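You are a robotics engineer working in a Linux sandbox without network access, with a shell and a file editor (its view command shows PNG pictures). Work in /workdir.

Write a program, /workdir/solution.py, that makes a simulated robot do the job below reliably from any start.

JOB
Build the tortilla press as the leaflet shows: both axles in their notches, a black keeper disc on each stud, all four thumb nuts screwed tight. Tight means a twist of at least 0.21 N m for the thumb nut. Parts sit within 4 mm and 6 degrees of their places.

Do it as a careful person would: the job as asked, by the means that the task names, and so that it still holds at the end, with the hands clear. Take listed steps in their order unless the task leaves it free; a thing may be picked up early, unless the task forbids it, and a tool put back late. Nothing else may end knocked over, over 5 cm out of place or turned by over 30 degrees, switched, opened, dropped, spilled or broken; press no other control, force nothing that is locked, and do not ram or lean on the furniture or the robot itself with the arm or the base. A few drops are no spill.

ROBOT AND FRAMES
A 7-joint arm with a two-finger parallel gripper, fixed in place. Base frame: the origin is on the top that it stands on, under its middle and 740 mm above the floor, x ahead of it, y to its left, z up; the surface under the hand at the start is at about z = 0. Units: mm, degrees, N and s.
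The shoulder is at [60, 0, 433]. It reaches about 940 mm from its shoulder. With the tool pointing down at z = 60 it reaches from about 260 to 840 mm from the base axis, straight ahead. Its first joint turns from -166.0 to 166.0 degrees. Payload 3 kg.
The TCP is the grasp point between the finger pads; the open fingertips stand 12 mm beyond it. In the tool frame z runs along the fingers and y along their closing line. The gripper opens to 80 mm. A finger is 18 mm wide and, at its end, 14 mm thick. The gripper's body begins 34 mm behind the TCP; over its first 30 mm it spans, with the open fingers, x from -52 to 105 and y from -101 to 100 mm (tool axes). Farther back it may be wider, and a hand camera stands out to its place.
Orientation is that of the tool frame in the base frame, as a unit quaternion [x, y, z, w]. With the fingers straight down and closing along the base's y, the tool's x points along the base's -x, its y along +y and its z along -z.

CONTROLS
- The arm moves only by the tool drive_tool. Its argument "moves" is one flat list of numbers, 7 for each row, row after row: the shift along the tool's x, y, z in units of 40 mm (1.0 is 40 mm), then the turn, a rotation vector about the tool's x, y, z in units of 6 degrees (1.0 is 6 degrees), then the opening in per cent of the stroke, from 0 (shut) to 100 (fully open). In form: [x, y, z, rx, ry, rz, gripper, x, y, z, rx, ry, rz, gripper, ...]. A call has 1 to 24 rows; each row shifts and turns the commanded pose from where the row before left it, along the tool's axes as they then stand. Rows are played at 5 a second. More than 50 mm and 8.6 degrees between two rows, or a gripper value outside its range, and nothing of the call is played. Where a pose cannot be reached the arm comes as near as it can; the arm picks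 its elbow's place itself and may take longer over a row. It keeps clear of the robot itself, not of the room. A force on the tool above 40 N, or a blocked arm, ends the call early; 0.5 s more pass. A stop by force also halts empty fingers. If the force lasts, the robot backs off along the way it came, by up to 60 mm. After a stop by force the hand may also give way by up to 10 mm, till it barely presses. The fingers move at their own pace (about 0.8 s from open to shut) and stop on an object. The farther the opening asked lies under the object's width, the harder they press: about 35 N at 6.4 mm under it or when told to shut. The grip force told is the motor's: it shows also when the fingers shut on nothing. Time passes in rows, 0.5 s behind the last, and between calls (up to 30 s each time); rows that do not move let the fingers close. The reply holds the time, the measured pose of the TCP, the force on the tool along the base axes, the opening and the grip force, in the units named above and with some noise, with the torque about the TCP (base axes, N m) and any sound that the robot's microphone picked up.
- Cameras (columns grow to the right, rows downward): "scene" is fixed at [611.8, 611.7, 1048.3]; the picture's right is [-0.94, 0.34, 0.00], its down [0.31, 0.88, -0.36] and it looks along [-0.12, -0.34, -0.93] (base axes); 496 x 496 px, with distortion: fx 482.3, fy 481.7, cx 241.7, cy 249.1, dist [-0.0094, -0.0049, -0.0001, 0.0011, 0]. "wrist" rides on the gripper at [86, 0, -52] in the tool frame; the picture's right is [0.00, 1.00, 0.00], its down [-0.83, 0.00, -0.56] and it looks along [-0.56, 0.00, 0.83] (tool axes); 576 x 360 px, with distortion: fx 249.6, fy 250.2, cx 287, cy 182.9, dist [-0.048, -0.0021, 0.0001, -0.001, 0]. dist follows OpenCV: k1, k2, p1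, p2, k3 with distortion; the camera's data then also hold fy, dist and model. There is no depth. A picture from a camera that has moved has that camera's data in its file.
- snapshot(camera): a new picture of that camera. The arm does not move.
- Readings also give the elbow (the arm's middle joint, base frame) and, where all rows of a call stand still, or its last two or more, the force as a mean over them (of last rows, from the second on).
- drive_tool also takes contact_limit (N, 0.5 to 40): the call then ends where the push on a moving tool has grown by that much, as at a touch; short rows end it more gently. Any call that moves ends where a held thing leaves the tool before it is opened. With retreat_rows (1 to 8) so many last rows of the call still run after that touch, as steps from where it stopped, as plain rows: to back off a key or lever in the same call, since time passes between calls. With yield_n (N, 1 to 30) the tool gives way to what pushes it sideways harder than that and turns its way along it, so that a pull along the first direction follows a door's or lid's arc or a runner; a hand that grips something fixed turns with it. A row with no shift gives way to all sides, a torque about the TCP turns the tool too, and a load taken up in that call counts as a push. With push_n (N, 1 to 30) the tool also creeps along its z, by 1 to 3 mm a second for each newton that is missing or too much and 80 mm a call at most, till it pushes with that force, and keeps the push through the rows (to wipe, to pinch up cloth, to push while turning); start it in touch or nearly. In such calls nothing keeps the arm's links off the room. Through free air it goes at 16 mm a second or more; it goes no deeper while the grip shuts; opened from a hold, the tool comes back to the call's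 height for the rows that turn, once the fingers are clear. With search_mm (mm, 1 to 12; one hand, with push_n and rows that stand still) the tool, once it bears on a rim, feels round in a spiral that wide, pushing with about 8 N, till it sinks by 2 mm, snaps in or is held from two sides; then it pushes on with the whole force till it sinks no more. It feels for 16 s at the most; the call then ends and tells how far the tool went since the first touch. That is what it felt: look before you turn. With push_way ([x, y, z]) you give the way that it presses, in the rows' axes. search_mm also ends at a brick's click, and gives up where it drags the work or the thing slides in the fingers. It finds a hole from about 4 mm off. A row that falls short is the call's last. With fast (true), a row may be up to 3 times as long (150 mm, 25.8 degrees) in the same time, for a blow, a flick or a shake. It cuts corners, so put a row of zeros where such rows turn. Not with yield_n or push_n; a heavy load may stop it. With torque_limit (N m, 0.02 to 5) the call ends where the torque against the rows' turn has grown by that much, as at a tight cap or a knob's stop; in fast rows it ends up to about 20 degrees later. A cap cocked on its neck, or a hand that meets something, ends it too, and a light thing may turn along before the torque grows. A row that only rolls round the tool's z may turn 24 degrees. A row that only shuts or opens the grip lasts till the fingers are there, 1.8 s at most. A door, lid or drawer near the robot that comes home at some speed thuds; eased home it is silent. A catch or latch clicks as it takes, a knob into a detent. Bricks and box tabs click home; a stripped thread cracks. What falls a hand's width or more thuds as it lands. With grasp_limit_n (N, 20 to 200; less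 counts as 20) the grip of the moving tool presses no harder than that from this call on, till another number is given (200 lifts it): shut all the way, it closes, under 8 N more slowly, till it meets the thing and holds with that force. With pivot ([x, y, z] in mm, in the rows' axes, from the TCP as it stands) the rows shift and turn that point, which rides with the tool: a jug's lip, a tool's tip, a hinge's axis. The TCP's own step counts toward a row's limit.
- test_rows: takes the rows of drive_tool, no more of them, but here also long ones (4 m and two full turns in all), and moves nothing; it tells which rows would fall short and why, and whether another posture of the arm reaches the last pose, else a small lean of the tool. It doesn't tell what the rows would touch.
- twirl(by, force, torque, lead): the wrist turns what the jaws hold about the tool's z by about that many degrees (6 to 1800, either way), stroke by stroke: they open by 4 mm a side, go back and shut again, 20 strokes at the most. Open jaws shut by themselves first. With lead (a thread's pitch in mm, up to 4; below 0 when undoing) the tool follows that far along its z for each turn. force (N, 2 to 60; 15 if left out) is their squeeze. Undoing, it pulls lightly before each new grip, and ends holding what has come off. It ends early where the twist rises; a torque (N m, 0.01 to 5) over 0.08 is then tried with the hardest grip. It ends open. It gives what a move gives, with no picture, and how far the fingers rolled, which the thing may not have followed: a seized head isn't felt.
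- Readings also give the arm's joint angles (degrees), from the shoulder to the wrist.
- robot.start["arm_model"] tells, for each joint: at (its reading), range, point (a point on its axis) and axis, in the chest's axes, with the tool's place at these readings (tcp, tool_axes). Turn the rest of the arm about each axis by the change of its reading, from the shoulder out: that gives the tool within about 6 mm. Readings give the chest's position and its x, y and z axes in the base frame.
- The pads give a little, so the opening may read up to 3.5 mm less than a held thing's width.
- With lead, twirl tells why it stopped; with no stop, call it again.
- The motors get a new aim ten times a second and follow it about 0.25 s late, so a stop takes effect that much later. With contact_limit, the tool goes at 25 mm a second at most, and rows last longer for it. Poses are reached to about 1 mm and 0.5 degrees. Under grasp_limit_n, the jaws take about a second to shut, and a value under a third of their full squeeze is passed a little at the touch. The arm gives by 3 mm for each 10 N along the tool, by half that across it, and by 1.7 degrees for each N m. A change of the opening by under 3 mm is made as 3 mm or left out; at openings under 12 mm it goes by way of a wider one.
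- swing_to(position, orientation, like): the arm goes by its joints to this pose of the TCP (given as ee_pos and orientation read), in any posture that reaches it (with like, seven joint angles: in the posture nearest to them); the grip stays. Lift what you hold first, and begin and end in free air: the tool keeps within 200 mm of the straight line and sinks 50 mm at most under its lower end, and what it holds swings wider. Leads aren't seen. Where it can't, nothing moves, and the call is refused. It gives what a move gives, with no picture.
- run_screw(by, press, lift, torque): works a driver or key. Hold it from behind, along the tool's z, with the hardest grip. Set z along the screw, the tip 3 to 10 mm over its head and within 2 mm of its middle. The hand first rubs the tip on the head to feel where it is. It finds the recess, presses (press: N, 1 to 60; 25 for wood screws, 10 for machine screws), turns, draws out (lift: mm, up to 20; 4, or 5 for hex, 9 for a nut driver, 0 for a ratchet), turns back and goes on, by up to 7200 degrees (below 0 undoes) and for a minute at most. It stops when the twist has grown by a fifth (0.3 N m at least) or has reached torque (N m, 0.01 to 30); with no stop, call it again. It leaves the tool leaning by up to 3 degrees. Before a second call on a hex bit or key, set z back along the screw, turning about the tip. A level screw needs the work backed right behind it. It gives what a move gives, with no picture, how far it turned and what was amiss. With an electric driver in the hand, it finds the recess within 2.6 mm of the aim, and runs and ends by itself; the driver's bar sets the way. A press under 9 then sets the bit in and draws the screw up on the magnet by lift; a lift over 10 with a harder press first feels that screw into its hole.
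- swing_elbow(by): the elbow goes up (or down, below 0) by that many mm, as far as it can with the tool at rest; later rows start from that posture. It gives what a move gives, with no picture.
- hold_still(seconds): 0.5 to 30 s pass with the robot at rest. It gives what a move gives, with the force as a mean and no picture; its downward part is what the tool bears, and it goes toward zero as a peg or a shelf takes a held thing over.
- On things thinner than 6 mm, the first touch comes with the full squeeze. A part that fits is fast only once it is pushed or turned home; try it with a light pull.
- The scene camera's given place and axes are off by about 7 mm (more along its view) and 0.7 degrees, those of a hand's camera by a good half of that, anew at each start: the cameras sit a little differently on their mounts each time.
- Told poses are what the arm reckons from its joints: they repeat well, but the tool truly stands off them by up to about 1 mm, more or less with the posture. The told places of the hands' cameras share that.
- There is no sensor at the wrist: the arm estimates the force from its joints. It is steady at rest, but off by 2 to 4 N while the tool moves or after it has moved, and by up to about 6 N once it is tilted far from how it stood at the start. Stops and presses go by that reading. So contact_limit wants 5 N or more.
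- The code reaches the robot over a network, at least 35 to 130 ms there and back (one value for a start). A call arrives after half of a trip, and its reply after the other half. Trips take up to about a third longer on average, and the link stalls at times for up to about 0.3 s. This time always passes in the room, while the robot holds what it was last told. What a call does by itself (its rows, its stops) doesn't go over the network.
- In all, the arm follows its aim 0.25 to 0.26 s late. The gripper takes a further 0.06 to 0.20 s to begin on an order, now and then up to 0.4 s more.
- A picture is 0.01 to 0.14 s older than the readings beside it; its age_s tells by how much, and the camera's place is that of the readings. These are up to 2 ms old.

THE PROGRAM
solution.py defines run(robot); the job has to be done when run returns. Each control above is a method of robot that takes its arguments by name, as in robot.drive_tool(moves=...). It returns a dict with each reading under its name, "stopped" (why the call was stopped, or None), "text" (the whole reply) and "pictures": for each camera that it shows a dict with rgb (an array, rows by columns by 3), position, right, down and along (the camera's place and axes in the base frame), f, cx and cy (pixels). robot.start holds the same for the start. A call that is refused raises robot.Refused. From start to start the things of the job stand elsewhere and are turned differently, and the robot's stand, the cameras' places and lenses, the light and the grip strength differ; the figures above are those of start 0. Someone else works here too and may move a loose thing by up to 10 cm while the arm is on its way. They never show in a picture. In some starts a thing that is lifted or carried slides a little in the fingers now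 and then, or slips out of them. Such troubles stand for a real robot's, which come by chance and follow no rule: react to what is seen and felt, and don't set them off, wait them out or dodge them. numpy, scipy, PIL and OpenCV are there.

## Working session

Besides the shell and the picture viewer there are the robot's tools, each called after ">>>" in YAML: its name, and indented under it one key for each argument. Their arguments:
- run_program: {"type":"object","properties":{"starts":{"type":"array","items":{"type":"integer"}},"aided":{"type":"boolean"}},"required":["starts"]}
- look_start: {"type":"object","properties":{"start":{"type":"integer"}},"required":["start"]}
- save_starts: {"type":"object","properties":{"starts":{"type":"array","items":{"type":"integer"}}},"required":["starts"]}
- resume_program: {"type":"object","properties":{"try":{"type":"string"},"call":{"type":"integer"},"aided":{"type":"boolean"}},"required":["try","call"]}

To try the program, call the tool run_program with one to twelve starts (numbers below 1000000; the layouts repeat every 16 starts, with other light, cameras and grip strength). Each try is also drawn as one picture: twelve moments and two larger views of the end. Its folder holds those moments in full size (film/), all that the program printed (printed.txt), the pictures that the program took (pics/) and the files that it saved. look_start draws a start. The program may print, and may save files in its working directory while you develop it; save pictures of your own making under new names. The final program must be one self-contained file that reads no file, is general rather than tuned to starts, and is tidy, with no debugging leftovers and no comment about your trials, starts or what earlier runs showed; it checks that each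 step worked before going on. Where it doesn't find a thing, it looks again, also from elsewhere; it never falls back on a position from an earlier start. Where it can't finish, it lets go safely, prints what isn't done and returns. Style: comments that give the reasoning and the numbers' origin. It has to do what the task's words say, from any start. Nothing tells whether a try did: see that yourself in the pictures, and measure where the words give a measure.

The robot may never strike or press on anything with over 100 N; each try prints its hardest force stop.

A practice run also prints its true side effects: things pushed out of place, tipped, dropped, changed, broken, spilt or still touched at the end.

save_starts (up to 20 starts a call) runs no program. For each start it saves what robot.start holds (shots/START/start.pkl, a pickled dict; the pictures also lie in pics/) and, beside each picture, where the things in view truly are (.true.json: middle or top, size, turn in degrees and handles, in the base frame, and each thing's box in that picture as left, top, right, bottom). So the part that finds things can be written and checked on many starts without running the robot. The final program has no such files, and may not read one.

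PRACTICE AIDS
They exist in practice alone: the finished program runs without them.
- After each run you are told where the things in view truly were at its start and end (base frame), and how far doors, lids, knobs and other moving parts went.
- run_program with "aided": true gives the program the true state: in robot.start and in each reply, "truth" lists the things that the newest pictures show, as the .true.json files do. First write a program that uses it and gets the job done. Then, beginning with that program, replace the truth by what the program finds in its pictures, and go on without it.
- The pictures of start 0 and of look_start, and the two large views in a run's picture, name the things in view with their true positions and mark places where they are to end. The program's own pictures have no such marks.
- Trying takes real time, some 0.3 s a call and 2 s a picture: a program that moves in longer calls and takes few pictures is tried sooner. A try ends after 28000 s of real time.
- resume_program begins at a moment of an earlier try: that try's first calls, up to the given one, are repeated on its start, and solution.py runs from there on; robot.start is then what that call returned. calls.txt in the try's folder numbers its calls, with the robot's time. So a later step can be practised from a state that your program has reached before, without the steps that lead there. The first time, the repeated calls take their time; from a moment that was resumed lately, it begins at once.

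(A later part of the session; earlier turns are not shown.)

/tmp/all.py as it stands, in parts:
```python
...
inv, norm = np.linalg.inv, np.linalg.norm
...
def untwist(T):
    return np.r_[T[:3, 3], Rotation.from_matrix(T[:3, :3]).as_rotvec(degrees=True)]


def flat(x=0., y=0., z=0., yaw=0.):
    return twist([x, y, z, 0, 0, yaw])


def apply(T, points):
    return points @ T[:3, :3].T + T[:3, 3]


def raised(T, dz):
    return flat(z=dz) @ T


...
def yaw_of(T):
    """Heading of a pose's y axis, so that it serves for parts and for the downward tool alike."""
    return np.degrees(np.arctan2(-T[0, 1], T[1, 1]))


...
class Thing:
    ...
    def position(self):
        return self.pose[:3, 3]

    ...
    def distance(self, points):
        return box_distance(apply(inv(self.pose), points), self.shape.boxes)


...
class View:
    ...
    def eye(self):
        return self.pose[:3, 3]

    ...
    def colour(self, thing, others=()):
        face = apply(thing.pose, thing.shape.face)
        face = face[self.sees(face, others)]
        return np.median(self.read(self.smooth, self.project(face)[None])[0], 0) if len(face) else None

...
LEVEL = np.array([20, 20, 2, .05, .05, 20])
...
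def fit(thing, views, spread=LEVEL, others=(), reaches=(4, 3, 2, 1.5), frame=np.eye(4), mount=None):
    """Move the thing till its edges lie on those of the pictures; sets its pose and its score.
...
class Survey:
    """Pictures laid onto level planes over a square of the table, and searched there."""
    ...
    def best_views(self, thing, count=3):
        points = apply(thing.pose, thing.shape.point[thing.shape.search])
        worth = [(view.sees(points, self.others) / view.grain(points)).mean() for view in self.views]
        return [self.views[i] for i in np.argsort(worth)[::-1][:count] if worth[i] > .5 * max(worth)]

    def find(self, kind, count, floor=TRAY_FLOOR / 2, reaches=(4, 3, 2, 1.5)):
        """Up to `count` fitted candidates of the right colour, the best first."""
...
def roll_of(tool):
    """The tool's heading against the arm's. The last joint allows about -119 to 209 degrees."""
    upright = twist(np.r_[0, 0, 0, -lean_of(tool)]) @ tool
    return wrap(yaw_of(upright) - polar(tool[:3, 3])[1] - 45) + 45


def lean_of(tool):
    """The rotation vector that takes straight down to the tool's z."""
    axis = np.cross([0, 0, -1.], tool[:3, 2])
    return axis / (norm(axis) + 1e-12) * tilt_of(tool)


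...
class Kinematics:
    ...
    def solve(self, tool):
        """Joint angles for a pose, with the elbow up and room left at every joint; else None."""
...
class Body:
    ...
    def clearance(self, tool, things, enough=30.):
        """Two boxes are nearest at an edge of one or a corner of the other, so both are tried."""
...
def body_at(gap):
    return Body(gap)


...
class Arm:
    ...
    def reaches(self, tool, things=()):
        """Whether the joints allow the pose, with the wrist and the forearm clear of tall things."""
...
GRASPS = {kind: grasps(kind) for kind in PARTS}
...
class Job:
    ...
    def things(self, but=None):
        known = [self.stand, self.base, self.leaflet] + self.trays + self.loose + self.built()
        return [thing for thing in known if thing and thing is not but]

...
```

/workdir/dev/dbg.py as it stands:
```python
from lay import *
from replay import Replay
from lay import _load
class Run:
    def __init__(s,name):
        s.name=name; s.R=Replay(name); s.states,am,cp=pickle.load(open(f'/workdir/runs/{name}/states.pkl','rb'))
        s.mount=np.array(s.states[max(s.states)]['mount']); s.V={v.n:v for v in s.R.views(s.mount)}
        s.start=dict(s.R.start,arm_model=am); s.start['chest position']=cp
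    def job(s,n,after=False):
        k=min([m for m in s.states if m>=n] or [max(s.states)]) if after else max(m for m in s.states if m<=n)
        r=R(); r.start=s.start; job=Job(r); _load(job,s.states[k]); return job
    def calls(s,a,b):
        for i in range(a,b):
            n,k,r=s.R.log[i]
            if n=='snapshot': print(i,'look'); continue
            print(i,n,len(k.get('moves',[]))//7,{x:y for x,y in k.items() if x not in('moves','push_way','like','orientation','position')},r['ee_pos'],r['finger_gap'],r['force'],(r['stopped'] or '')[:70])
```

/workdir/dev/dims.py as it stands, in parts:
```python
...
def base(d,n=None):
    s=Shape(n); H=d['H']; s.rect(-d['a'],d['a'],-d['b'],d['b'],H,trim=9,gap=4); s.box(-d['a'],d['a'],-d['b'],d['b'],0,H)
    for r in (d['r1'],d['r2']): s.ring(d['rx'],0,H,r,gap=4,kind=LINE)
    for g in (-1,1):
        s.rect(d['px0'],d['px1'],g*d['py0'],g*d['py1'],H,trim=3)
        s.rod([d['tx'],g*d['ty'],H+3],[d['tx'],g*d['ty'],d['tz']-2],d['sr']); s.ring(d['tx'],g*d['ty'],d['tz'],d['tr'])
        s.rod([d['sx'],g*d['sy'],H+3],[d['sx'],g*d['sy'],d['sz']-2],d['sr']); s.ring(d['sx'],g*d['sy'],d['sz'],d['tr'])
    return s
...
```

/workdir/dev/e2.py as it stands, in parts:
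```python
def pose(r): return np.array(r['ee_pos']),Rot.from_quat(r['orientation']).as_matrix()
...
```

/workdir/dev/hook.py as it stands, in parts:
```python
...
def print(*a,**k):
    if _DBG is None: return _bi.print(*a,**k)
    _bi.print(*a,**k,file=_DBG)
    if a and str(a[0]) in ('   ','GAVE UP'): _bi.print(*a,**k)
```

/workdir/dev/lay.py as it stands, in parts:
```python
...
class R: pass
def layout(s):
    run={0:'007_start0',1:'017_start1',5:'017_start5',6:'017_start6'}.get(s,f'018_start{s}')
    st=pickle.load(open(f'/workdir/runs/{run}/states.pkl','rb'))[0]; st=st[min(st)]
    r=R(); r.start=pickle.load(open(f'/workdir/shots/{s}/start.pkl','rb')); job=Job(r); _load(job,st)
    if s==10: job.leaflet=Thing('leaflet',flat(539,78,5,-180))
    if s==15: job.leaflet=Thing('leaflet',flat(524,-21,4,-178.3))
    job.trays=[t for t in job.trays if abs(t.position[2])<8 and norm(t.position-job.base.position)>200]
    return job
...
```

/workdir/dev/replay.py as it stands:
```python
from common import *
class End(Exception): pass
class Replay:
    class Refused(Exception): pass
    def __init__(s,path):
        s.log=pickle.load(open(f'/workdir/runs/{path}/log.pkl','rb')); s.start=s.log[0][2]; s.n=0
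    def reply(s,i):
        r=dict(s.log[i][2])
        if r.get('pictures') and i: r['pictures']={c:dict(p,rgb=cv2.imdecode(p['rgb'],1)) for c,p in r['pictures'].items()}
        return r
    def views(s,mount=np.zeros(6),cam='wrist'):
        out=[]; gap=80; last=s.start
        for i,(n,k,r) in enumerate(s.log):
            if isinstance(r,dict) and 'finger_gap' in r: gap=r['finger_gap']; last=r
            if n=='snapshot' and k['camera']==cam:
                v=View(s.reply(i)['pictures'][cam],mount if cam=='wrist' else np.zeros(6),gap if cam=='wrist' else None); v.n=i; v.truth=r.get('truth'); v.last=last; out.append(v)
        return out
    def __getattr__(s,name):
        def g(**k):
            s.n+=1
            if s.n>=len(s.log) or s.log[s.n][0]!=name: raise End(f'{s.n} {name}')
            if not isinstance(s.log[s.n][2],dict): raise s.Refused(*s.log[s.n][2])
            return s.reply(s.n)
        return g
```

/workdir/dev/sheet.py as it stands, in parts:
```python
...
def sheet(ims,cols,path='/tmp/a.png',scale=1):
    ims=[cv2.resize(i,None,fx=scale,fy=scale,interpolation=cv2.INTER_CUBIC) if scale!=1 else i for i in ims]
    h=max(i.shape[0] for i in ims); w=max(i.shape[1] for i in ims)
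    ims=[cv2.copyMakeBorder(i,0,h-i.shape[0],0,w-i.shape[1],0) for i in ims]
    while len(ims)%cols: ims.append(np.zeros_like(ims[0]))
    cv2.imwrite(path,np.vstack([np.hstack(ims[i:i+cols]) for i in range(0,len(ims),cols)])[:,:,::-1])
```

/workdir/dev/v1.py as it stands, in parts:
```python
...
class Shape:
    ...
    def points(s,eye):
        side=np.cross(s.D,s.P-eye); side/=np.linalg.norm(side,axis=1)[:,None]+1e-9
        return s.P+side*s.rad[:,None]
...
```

View /tmp/a.png

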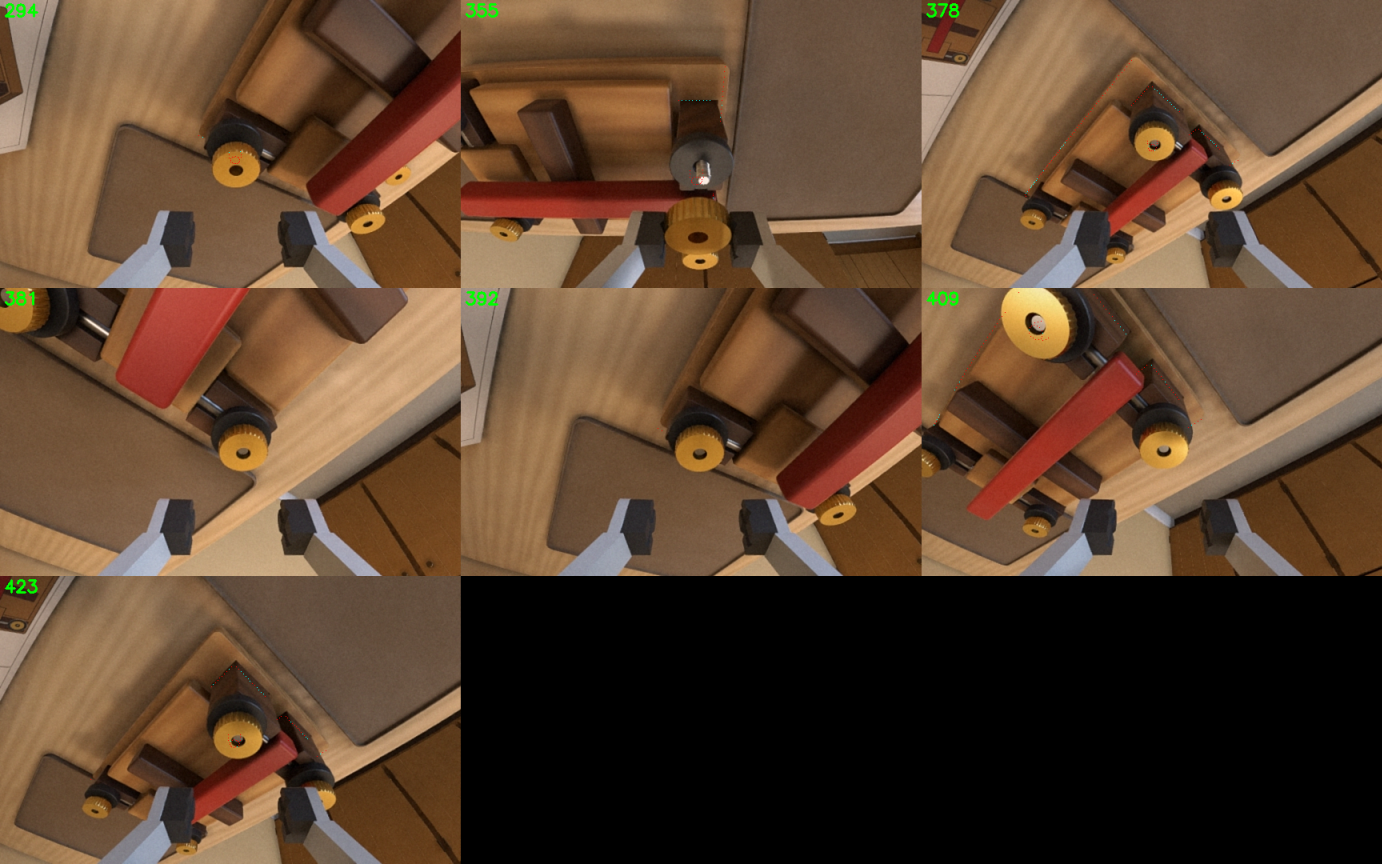

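```bash
cd /workdir/dev; grep -A14 "thumb nut on tall stud 1" ../runs/019_start5/debug.txt | cut -c1-150; grep -A22 "^top plate" ../runs/019_start5/debug.txt | cut -c1-120;  cat > s23.py <<'E'
from dbg import *
U=Run('019_start5'); U.calls(379,392); U.calls(58,66); print([(i,r['stopped'][:60]) for i,(n,k,r) in enumerate(U.R.log) if isinstance(r,dict) and 'stops so far' in r.get('text','') and r.get('stopped')][:6])
ims=[]
for n in [n for n in U.V if 379<n<391]+[n for n in U.V if 53<n<116][:5]:
    v=U.V[n]; im=v.rgb.copy(); cv2.putText(im,str(n),(5,20),0,.7,(0,255,0),2); ims.append(im)
sheet(ims,3,scale=.75)
E
python s23.py
```

```text
thumb nut on tall stud 1
[379]   plan nut cost 6.2 open 40 [0.0, 0.0, 18.0, 0.0, 0.0, 60.0] [0.0, 0.0, 0.0]
  take [412.8, 442.5, -0.0] 0.5 score 0.47 tilt 0.0
  gap 0.0 33.7 [0.4, -0.1, 0.2, 0.4, -0.0, 0.2]
    the fingers did not get round the nut
[387]   plan nut cost 6.2 open 40 [0.0, 0.0, 18.0, -0.0, -0.0, -120.0] [0.0, 0.0, 0.0]
    the nut is not where it was
[390] [391]   plan nut cost 6.2 open 40 [0.0, 0.0, 18.0, -0.0, -0.0, -120.0] [0.0, 0.0, 0.0]
  untangled [52.0, 6.0, -1.0, 118.0, 0.0, 56.0, -189.0]
  take [506.4, 439.8, -0.0] 0.2 score 0.81 tilt 0.0
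  gap 29.2 44.5 [-0.1, 0.8, 0.3, -0.2, 0.1, 0.1]
  grip [0.8, -0.1, -0.6, -0.3, 1.4, 0.0] 0.74 0.75 29.2
  grip [-1.0, 0.1, 0.6, -0.0, -0.6, 0.0] 0.78 0.79 29.2
  base [-0.3, -0.0, -0.2, 0.0, 0.0, -0.3] 0.62
  grip [-0.6, 0.0, 0.4, -0.1, -0.3, 0.0] 0.77 0.79 29.2
top plate
[50]   plan plate cost 17.8 open 48 [8.0, 0.0, 47.0, 16.0, 16.0, -89.0] [25.0, 0.0, -0.0]
    from near by, the plate calls for another grasp
[53]   plan plate cost 20.6 open 48 [8.0, -24.0, 46.0, 8.0, 8.0, -90.0] [25.0, 0.0, -0.0]
  take [860.4, 318.1, 4.1] -127.7 score 0.68 tilt 0.1
  gap 28.8 44.4 [-0.5, -0.2, -1.6, -0.5, 0.2, 0.2]
  grip [-3.8, 0.7, 4.1, 3.7, -3.2, 2.3] 0.26 0.40 26.5
  grip [2.5, -0.6, 2.8, -2.4, -6.4, -1.9] 0.30 0.39 25.4
  base [-0.1, 0.1, -0.2, -0.0, -0.0, 0.0] 0.73
  grip [2.1, -0.3, -3.8, -2.0, 0.2, -0.6] 0.35 0.40 25.4
  grip [5.0, -0.1, -0.3, -1.8, -5.7, -1.3] 0.36 0.41 25.4
  grip [2.7, 0.2, -5.7, -1.7, -0.5, -0.6] 0.35 0.41 25.4
[84]   lowered [8.7, -0.6, -19.8, -1.4, -0.3, -0.7] h 21.6 [0.1, -1.7, -3.5]
  felt stopped in row 1: it sank and bears again, or is held from two sides; the commanded pose is now the measured one 
  grip [-2.7, -1.7, 4.6, -0.6, 0.5, -1.9] 0.25 0.33 25.4
  grip [0.1, 0.1, -1.1, -1.2, 0.4, -0.6] 0.34 0.41 25.4
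  base [-0.1, 0.1, -0.1, -0.0, 0.0, -0.0] 0.74
  grip [1.6, 0.1, -1.8, -1.8, 0.1, -0.7] 0.40 0.46 25.4
  grip [-2.5, 0.1, -2.5, -2.0, -0.3, -0.8] 0.32 0.43 25.6
  grip [0.1, 0.0, -0.1, -1.8, 0.2, -0.4] 0.27 0.44 25.6
[112]   lowered [6.1, -4.7, -22.7, -1.5, -0.3, -0.5] h 23.6 [0.7, 0.8, 2.1]
  felt stopped in row 1: it sank and bears again, or is held from two sides; the commanded pose is now the measured one 
  grip [1.3, -0.4, 5.4, 1.4, -3.2, 0.6] 0.27 0.41 25.6
379 look
380 drive_tool 14 {} [412.3, 443.3, 92.3] 39.7 [0.7, -1.2, 0.1] 
381 look
382 drive_tool 9 {'contact_limit': 12} [412.6, 442.1, 35.0] 39.7 [0.7, -1.6, -0.4] 
383 look
384 drive_tool 7 {'contact_limit': 8} [412.1, 441.9, 17.8] 39.7 [1.5, -1.8, -0.1] 
385 drive_tool 2 {} [412.1, 441.9, 17.8] 0.0 [1.5, -1.8, -0.2] 
386 drive_tool 2 {} [412.2, 441.9, 17.8] 39.9 [1.5, -1.6, -0.2] 
387 drive_tool 5 {} [411.7, 442.3, 54.6] 39.9 [2.2, -2.4, -0.8] 
388 drive_tool 24 {} [412.4, 442.1, 113.1] 39.9 [1.7, -1.8, -1.0] 
389 drive_tool 6 {} [411.9, 442.4, 92.7] 39.9 [0.3, -0.5, 0.8] 
390 look
391 drive_tool 2 {} [411.9, 442.4, 92.7] 60.1 [0.4, -0.4, 0.7] 
58 drive_tool 7 {'contact_limit': 8} [835.4, 326.4, 52.0] 47.9 [-1.0, -0.9, -0.1] stopped in row 7: the force on the tool changed by as much as was aske
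59 drive_tool 2 {} [835.0, 326.3, 51.8] 28.8 [-0.3, 0.6, -0.4] 
60 drive_tool 6 {} [834.9, 326.1, 76.6] 26.5 [-0.6, 0.2, -5.1] 
61 look
62 drive_tool 17 {} [535.4, 299.9, 122.6] 25.4 [2.3, -0.2, -1.7] 
63 drive_tool 1 {} [535.3, 300.0, 122.5] 25.4 [2.3, -0.5, -2.1] 
64 look
65 drive_tool 5 {'contact_limit': 8} [534.3, 302.5, 106.5] 25.4 [0.6, -1.4, -2.7] 
[(94, 'stopped in row 1: the force on the tool passed its limit at '), (99, 'stopped in row 3: the force on the tool changed by as much a'), (103, 'stopped in row 1: the force on the tool passed its limit at '), (106, 'stopped in row 3: the force on the tool changed by as much a'), (110, 'stopped in row 1: the force on the tool passed its limit at '), (113, 'stopped in row 3: the force on the tool changed by as much a')]
```

View /tmp/a.png

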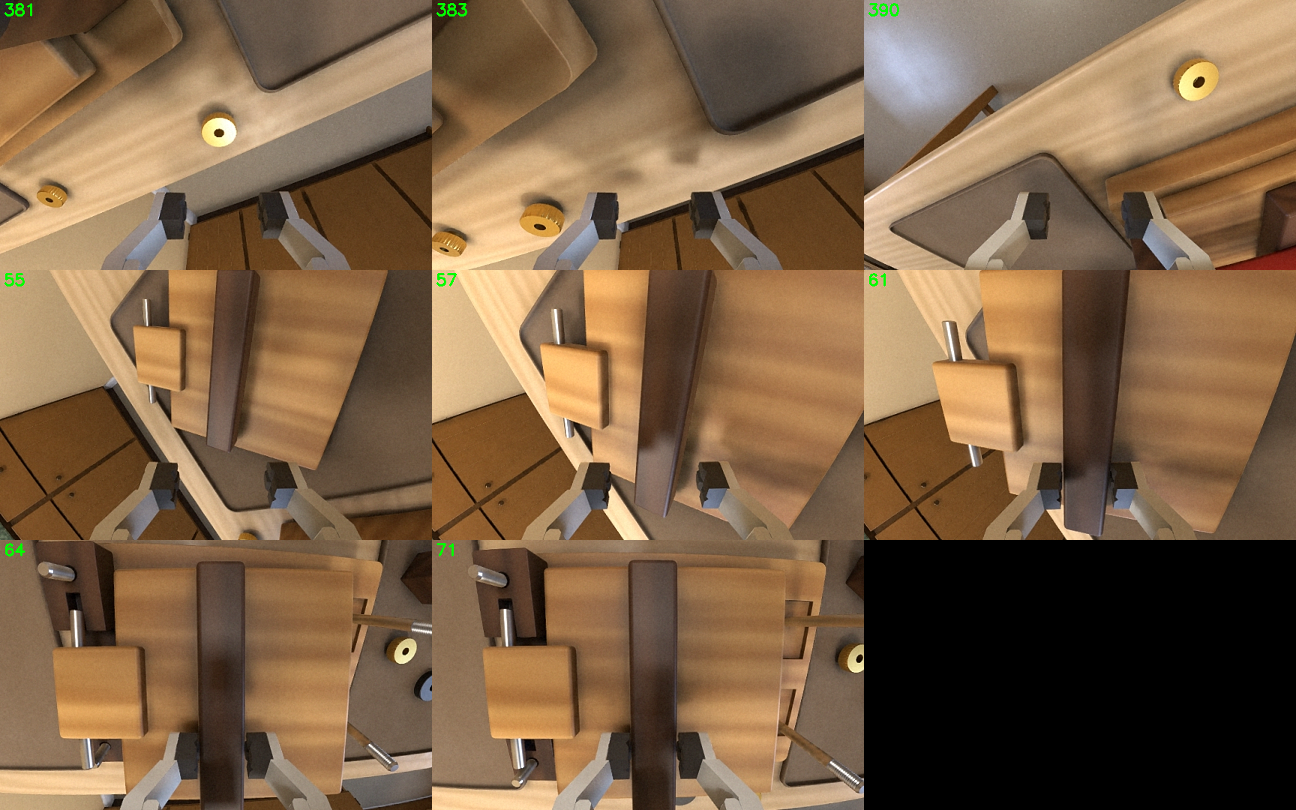

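```bash
cd /workdir/dev; cat > f2.py <<'E'
from lay import *
job=layout(4); th=min((t for t in job.loose if t.kind=='post'),key=lambda t:norm(t.position[:2]-(276,105)))
print(job.leaflet.position,yaw_of(job.leaflet.pose))
out=[]
for g in GRASPS['post']:
    tool=th.pose@g.coming; b=body_at(round(g.span+6))
    cl=min((round(b.clearance(tool,[o]),1),o.kind) for o in job.things(th))
    if cl[0]>-6:
        P=apply(tool,b.points); w=b.points[job.leaflet.distance(P).argmin()]
        out.append((cl,g.width,round(roll_of(tool)),lean_of(tool).round().tolist(),untwist(inv(g.pose)@g.coming)[3:].round().tolist(),job.arm.kinematics.solve(tool) is not None,job.arm.kinematics.solve(raised(tool,25)) is not None,job.arm.reaches(raised(tool,25),job.things()),w.round().tolist()))
for o in sorted(out,key=lambda o:-o[0][0])[:22]: print(o)
from dbg import *
R=Replay('019_start0'); V=R.views(); base=Thing('base',flat(525,264,0,-178)); m=fit(base,V[:4],np.array([20,20,.2,.02,.02,20]),(),(6,5,4,3,2,1.5,1.5),mount=np.zeros(6)); V=R.views(m)[:4]; c=base.position
S=Survey(V,c[:2]-600,c[:2]+600,[Thing('stand',np.eye(4)),base])
print([(x.position.round().tolist(),round(yaw_of(x.pose)),round(x.score,2)) for x in S.find('leaflet',60,0.,(8,5,3,2,1.5))[:3]])
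t=layout(0).leaflet; print(t.position,t.score); bv=S.best_views(t); fit(t,bv,LEVEL,S.others,(8,5,3,2,1.5)); print(t.position,t.score,[v.colour(t) for v in bv])
E
python f2.py
```

```text
[528.2  33.1   3.6] 178.96062104097857
((np.float64(3.7), 'leaflet'), 46, -60, [-15.0, -1.0, -0.0], [10.0, 0.0, -10.0], True, False, False, [-52.0, -9.0, -43.0])
((np.float64(3.2), 'leaflet'), 46, -70, [-14.0, -0.0, -0.0], [10.0, -0.0, 0.0], True, False, False, [-52.0, 3.0, -43.0])
((np.float64(2.9), 'stand'), 46, -59, [-7.0, -7.0, -0.0], [0.0, 0.0, -10.0], False, False, False, [-52.0, 3.0, -43.0])
((np.float64(2.3), 'stand'), 46, -71, [-21.0, -7.0, -0.0], [10.0, -0.0, -0.0], False, False, False, [-9.0, 42.0, 12.0])
((np.float64(1.2), 'leaflet'), 46, -80, [-13.0, 0.0, 0.0], [10.0, 0.0, 10.0], True, False, False, [-52.0, 14.0, -43.0])
((np.float64(0.4), 'stand'), 46, -61, [-22.0, -8.0, -0.0], [10.0, 0.0, -10.0], False, False, False, [-9.0, 43.0, 12.0])
((np.float64(-0.1), 'post'), 46, -72, [-28.0, -14.0, -0.0], [10.0, -0.0, -0.0], False, False, False, [-9.0, 42.0, 12.0])
((np.float64(-0.8), 'leaflet'), 46, 108, [-28.0, -14.0, -0.0], [-10.0, 0.0, -0.0], True, True, True, [105.0, 13.0, -48.0])
((np.float64(-2.3), 'stand'), 46, -73, [-35.0, -21.0, -0.0], [10.0, -0.0, 0.0], False, False, False, [-9.0, 42.0, 12.0])
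((np.float64(-2.3), 'stand'), 46, 107, [-35.0, -21.0, -0.0], [-10.0, 0.0, 0.0], True, True, True, [9.0, -42.0, 12.0])
((np.float64(-2.4), 'leaflet'), 46, 98, [-27.0, -14.0, -0.0], [-10.0, 0.0, 10.0], True, True, True, [105.0, -3.0, -48.0])
((np.float64(-2.6), 'stand'), 46, 117, [-36.0, -22.0, -0.0], [-10.0, 0.0, -10.0], True, True, True, [9.0, -38.0, 12.0])
((np.float64(-2.7), 'post'), 46, -81, [-20.0, -7.0, -0.0], [10.0, -0.0, 10.0], False, False, False, [-9.0, 43.0, 12.0])
((np.float64(-3.0), 'leaflet'), 46, -59, [8.0, -6.0, 0.0], [-10.0, 0.0, -10.0], False, False, False, [-52.0, 9.0, -43.0])
((np.float64(-3.4), 'stand'), 46, 118, [-29.0, -15.0, -0.0], [-10.0, -0.0, -10.0], True, True, True, [105.0, 18.0, -48.0])
((np.float64(-3.8), 'leaflet'), 46, -59, [-0.0, 0.0, 0.0], [0.0, 0.0, -10.0], True, False, False, [-52.0, 3.0, -43.0])
((np.float64(-3.9), 'leaflet'), 46, 119, [-22.0, -8.0, -0.0], [-10.0, -0.0, -10.0], True, True, True, [91.0, 18.0, -48.0])
((np.float64(-4.1), 'stand'), 46, -69, [7.0, -7.0, 0.0], [-10.0, 0.0, 0.0], False, False, False, [-52.0, 20.0, -48.0])
((np.float64(-4.2), 'stand'), 46, -62, [-29.0, -15.0, -0.0], [10.0, -0.0, -10.0], False, False, False, [-9.0, 38.0, 12.0])
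((np.float64(-4.6), 'leaflet'), 46, -59, [-8.0, 6.0, 0.0], [10.0, 0.0, -10.0], True, True, True, [-52.0, -9.0, -43.0])
((np.float64(-4.9), 'leaflet'), 46, -69, [-0.0, 0.0, 0.0], [0.0, 0.0, 0.0], True, False, False, [-52.0, 9.0, -43.0])
((np.float64(-4.9), 'leaflet'), 46, -69, [-7.0, 7.0, 0.0], [10.0, 0.0, 0.0], True, True, True, [-52.0, 3.0, -43.0])
[([-31.0, 392.0, -0.0], 180, 0.61), ([422.0, 582.0, -1.0], 0, 0.58), ([315.0, -267.0, 0.0], -104, 0.57)]
[510.5 -14.3   2.2] 0.6935671889175803
[513.3 -17.9   3.3] 0.9357142857142857 [array([238.6, 209.3, 191.4], dtype=float32), array([212.5, 176.6, 158.7], dtype=float32), array([249.7, 231.2, 211.8], dtype=float32)]
```

```bash
cd /workdir/dev; wc -l *.py; cat p1_shapes.py
```

```text
     7 build.py
    22 common.py
    16 dbg.py
    79 dims.py
    38 e1.py
    34 e2.py
     6 e3.py
     9 e4.py
    32 e5.py
    19 e6.py
    28 e7.py
    17 f1.py
    16 f2.py
     1 fake.py
    40 hook.py
    41 k0.py
    33 lay.py
   300 p1_shapes.py
   275 p2_vision.py
   293 p3_arm.py
   259 p4_job.py
   323 p5_pick.py
    24 r1.py
    24 replay.py
    15 s1.py
    24 s2.py
     7 s20.py
    13 s21.py
    10 s22.py
     6 s23.py
    12 s3.py
    37 s4.py
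     9 s5.py
     7 sheet.py
    27 v0.py
    75 v1.py
  2178 total
"""Build the tortilla press in the leaflet's order: yoke, top plate, posts, lever, discs, nuts.

Every part is found by matching a wire model of it to the pictures. The wrist camera's mount is
calibrated on the press base first. Grasps are chosen by their clearance from all that is known.
A held part is measured again in the fingers, against the base, just before it is set down.

Units are mm, degrees and N. A pose is a 4 x 4 matrix.
"""
import functools
import itertools

import cv2
import numpy as np
from scipy.spatial import cKDTree
from scipy.spatial.transform import Rotation

inv, norm = np.linalg.inv, np.linalg.norm


# ---------------------------------------------------------------------------------------- poses

def pose_of(position=(0, 0, 0), rotation=np.eye(3)):
    T = np.eye(4)
    T[:3, :3], T[:3, 3] = rotation, position
    return T


def twist(v):
    """The pose made of a shift v[:3] and a rotation vector v[3:]."""
    return pose_of(v[:3], Rotation.from_rotvec(v[3:], degrees=True).as_matrix())


def untwist(T):
    return np.r_[T[:3, 3], Rotation.from_matrix(T[:3, :3]).as_rotvec(degrees=True)]


def flat(x=0., y=0., z=0., yaw=0.):
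    return twist([x, y, z, 0, 0, yaw])


def apply(T, points):
    return points @ T[:3, :3].T + T[:3, 3]


def raised(T, dz):
    return flat(z=dz) @ T


def wrap(angle):
    return (angle + 180) % 360 - 180


def yaw_of(T):
    """Heading of a pose's y axis, so that it serves for parts and for the downward tool alike."""
    return np.degrees(np.arctan2(-T[0, 1], T[1, 1]))


def tilt_of(T):
    return np.degrees(np.arccos(min(1., abs(T[2, 2]))))


def heading(angle):
    return np.array([np.cos(np.radians(angle)), np.sin(np.radians(angle)), 0.])


DOWN = pose_of(rotation=np.diag([-1., 1., -1.]))  # the tool with its fingers straight down


# --------------------------------------------------------------------------------------- models

class Shape:
    """A thing in its own frame (z = 0 at its foot): points along its edges, and solid boxes."""

    def __init__(self):
        self.point, self.tangent = np.zeros((0, 3)), np.zeros((0, 3))
        self.edge = np.zeros(0, int)
        self.groove = np.zeros(0, bool)   # a thin dark line, not a step in colour
        self.search = np.zeros(0, bool)   # level, and seen from any side: used to find the thing
        self.weight, self.radius = np.zeros(0), np.zeros(0)
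        self.outward = np.zeros((0, 3))   # at a rounded edge, from the middle of the rounding
        self.boxes = np.zeros((0, 2, 3))
        self.drum = None                  # radius and height of a round part
        self.face = np.zeros((0, 3))      # points at which its colour is read

    def add(self, point, tangent, groove=False, search=False, weight=1., radius=0.):
        n = len(point)
        self.point, self.tangent = np.r_[self.point, point], np.r_[self.tangent, tangent]
        self.edge = np.r_[self.edge, [len(self.edge)] * n]
        self.groove, self.search = np.r_[self.groove, [groove] * n], np.r_[self.search, [search] * n]
        self.weight, self.radius = np.r_[self.weight, [weight] * n], np.r_[self.radius, [radius] * n]
        self.outward = np.r_[self.outward, np.zeros((n, 3))]

    def line(self, a, b, trim=2., gap=2., **kind):
        """Corners are rounded, so a line is trimmed at both ends."""
        a, b = np.array(a, float), np.array(b, float)
        length = norm(b - a)
        along = np.linspace(trim, length - trim, max(2, int((length - 2 * trim) / gap) + 1))
        self.add(a + along[:, None] * (b - a) / length, np.tile((b - a) / length, (len(along), 1)), **kind)

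    def path(self, corners, z, **kind):
        for a, b in zip(corners, corners[1:]):
            self.line([*a, z], [*b, z], **kind)

    def rect(self, x0, x1, y0, y1, z, **kind):
        self.path([(x0, y0), (x1, y0), (x1, y1), (x0, y1), (x0, y0)], z, **kind)

    def ring(self, x, y, z, r, gap=1.2, **kind):
        a = np.linspace(0, 2 * np.pi, int(2 * np.pi * r / gap), endpoint=False)
        self.add(np.c_[x + r * np.cos(a), y + r * np.sin(a), 0 * a + z],
                 np.c_[-np.sin(a), np.cos(a), 0 * a], **kind)

    def rod(self, a, b, r, **kind):
        """A rod's two edges lie where the view grazes it; see outline()."""
        self.line(a, b, radius=r, **kind)
        self.line(a, b, radius=-r, **kind)
        across = r * (np.array(a) == b)
        self.box(*np.c_[np.minimum(a, b) - .7 * across, np.maximum(a, b) + .7 * across].ravel())

    def box(self, x0, x1, y0, y1, z0, z1):
        corners = np.sort([[x0, y0, z0], [x1, y1, z1]], axis=0)
        self.boxes = np.r_[self.boxes, corners[None]]

    def block(self, x0, x1, y0, y1, z0, z1, r, foot=True, gap=3.):
        """A box whose edges are rounded by r."""
        self.box(x0, x1, y0, y1, z0, z1)
        for z, up in ((z1, 1), (z0, -1))[:1 + foot]:
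            corners = [(x0 + r, y0 + r), (x1 - r, y0 + r), (x1 - r, y1 - r), (x0 + r, y1 - r)]
            for a, b in zip(corners, corners[1:] + corners):
                first = len(self.point)
                short = norm(np.subtract(a, b)) < 30   # few points would fix the length too weakly
                self.line([*a, z - up * r], [*b, z - up * r], 1, 1 if short else gap, search=up > 0, radius=r)
                self.outward[first:] = (np.cross(self.tangent[-1], [0, 0, 1]) + [0, 0, up]) / np.sqrt(2)

    def outline(self, eye):
        """The edge points as seen from the eye, and which of them are mere changes of shade."""
        side = np.cross(self.tangent, self.point - eye)
        side /= norm(side, axis=1)[:, None] + 1e-9
        facing = (side * self.outward).sum(1)
        side[facing < 0] *= -1
        soft = self.outward.any(1) & (abs(facing) < .66)  # the view doesn't graze the rounding
        side[soft] = self.outward[soft]
        return self.point + side * self.radius[:, None], soft


# All sizes were measured by fitting these models to close pictures of the parts.
BASE_TOP = 36.
TALL_STUDS = [(104., -44.), (104., 44.)]      # up to z = 117, in the posts' pockets
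SHORT_STUDS = [(-104., -66.), (-104., 66.)]   # up to z = 83, for the yoke
STUD_TOP = {**dict.fromkeys(TALL_STUDS, 117.), **dict.fromkeys(SHORT_STUDS, 83.)}
TRAY_FLOOR = 4.


def base_shape():
    s = Shape()
    s.block(-128, 128, -90, 90, 0, BASE_TOP, 1, foot=False, gap=4)
    for r in (71.7, 50.8):
        s.ring(0, 0, BASE_TOP, r, gap=4, groove=True, search=True)
    for side in (-1, 1):
        s.rect(87.4, 120.6, side * 13.4, side * 60.6, BASE_TOP, trim=3, gap=3, search=True)
    for (x, y), top in STUD_TOP.items():
        s.rod([x, y, BASE_TOP], [x, y, top], 3.8, trim=3, gap=3)
        s.ring(x, y, top, 3.)
    s.face = np.array([[x, y, BASE_TOP] for x in (-120, -90, 0, 84) for y in (-85, 85)])
    return s


def yoke_shape():
    s = Shape()
    for side in (-1, 1):
        inner, outer, notch = side * 31.2, side * 83.8, side * 55
        s.path([(4.5, inner), (18, inner), (18, outer), (-18, outer), (-18, inner), (-4.5, inner)],
               26, trim=1.5, search=True)
        s.path([(-4.5, inner), (-4.5, notch), (4.5, notch), (4.5, inner)], 26, trim=1.5, search=True)
        s.ring(0, side * 66, 26, 4.5, search=True, weight=2.)
        s.line([side * 18, -31, 8], [side * 18, 31, 8], gap=3)
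        s.box(-18, 18, inner, outer, 0, 26)
    s.rect(-18, 18, -84, 84, 0, trim=3, gap=4, weight=.5)
    s.box(-18, 18, -84, 84, 0, 8)
    s.face = np.array([[x, y, 26.] for x in (-11, 11) for y in (-76, -50, 50, 76)])
    return s


def plate_shape():
    s = Shape()
    s.block(-62, 98, -80, 80, 0, 20, 2, gap=4)
    s.block(-5, 21, -72, 72, 20, 44, 3)      # the pressure bar
    s.block(-98, -42, -30, 30, 12, 30, 2, foot=False)   # the hinge tab
    for side in (-1, 1):
        s.rod([-86, side * 30, 22], [-86, side * 53, 22], 3., weight=.5)
    s.face = np.array([[x, y, 20.] for x in (50, 85) for y in (-60, -20, 20, 60)])
    return s


def post_shape():
    s = Shape()
    s.path([(4.5, -22.8), (15.9, -22.8), (15.9, 22.8), (-15.9, 22.8), (-15.9, -22.8), (-4.5, -22.8)],
           64, search=True)
    s.path([(-4.5, -23), (-4.5, -3.8), (4.5, -3.8), (4.5, -23)], 64, trim=1.5, search=True, weight=1.5)
    s.ring(0, 7, 64, 4.5, search=True, weight=2.)
    s.rect(-15.9, 15.9, -22.8, 22.8, 0, trim=3, gap=3, weight=.5)
    for x, y in itertools.product((-15.5, 15.5), (-22.5, 22.5)):
        s.line([x, y, 0], [x, y, 64], gap=4, weight=.7)
    s.box(-16, 16, -23, 23, 0, 64)
    s.face = np.array([[x, y, 64.] for x in (-10, 10) for y in (-15, 0, 15)])
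    return s


def lever_shape():
    s = Shape()
    s.block(-108, 108, -12.5, 12.5, 0, 22, 3)
    for side in (-1, 1):
        s.rod([96, side * 12.5, 10.5], [96, side * 31.5, 10.5], 3., gap=1, weight=.4)
    s.face = np.array([[x, 0, 22.] for x in range(-90, 91, 20)])
    return s


def round_shape(radius, height, bore):
    s = Shape()
    s.ring(0, 0, height, radius, gap=2, search=True)
    s.ring(0, 0, height, bore, search=True, weight=1.5)
    s.ring(0, 0, 0, radius, gap=2, weight=.5)
    for a in (15, 45, 75):  # three boxes inside the circle
        x, y = radius * heading(a)[:2]
        s.box(-x, x, -y, y, 0, height)
    s.drum = radius, height
    s.face = np.array([.65 * radius * heading(a) + [0, 0, height] for a in range(0, 360, 30)])
    return s


def leaflet_shape():
    """A sheet 420 wide that leans back by 30 degrees; as a solid, a flight of low steps."""
    s = Shape()
    s.line([-210, -96, 0], [210, -96, 0], gap=8, search=True)
    s.line([-210, 54, 265], [210, 54, 265], gap=8, search=True)
    for x in (-210, 210):
        s.line([x, -96, 0], [x, 54, 265], gap=6)
    for z in np.arange(0, 265, 265 / 20):
        s.box(-210, 210, -93 + z * 150 / 265, 96 - z * 36 / 265, z, z + 265 / 20)
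    s.face = np.array([[x, -96 + z * 150 / 265, z] for x in range(-200, 201, 50) for z in (10, 90, 170, 255)])
    return s


def tray_shape():
    """Only the rim is a solid: the floor is what the fingers are meant to come down to."""
    s = Shape()
    s.rect(-150, 150, -160, 160, 7, trim=18, gap=6, search=True)
    for side in (-1, 1):
        s.box(side * 145, side * 150, -160, 160, -10, 9)
        s.box(-150, 150, side * 155, side * 160, -10, 9)
    s.face = np.array([[x, y, 7.] for x in (-130, -45, 45, 130) for y in (-140, -50, 50, 140)])
    return s


def stand_shape():
    """The robot's own plate, which overhangs the table, with its foot and the pole on it."""
    s = Shape()
    s.box(-205, 162, -155, 217, 68, 100)
    s.box(-130, 130, -130, 130, 0, 68)
    s.box(-100, 150, -100, 100, 100, 330)
    s.box(-195, -105, 120, 210, 100, 900)
    return s


SHAPES = {"base": base_shape(), "yoke": yoke_shape(), "plate": plate_shape(), "post": post_shape(),
          "lever": lever_shape(), "disc": round_shape(19.8, 9., 5.), "nut": round_shape(14.5, 15., 4.2),
          "leaflet": leaflet_shape(), "tray": tray_shape(), "stand": stand_shape()}


class Thing:
    def __init__(self, kind, pose, score=1.):
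        self.kind, self.shape, self.pose, self.score = kind, SHAPES[kind], pose, score

    @property
    def position(self):
        return self.pose[:3, 3]

    def corners(self):
        """The corners of its boxes in the room, eight a box."""
        pick = np.array(list(itertools.product((0, 1), repeat=3)))
        return apply(self.pose, self.shape.boxes[:, pick, np.arange(3)])

    def distance(self, points):
        return box_distance(apply(inv(self.pose), points), self.shape.boxes)


def box_distance(points, boxes):
    """Each point's distance from the nearest of the boxes; below zero inside."""
    out = np.maximum(boxes[:, None, 0] - points, points - boxes[:, None, 1])
    return (norm(np.maximum(out, 0), axis=2) + np.minimum(out.max(2), 0)).min(0)


def blocked(points, eye, boxes, margin):
    """Whether any of the boxes, grown by the margin, lies between each point and the eye."""
    ray = eye - points
    ray = np.where(abs(ray) < 1e-6, 1e-6, ray)
    a, b = (boxes[:, None, 0] - margin - points) / ray, (boxes[:, None, 1] + margin - points) / ray
    enter, leave = np.minimum(a, b).max(2), np.maximum(a, b).min(2)
    return ((leave > np.maximum(enter, 0)) & (enter < 1)).any(0)
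```

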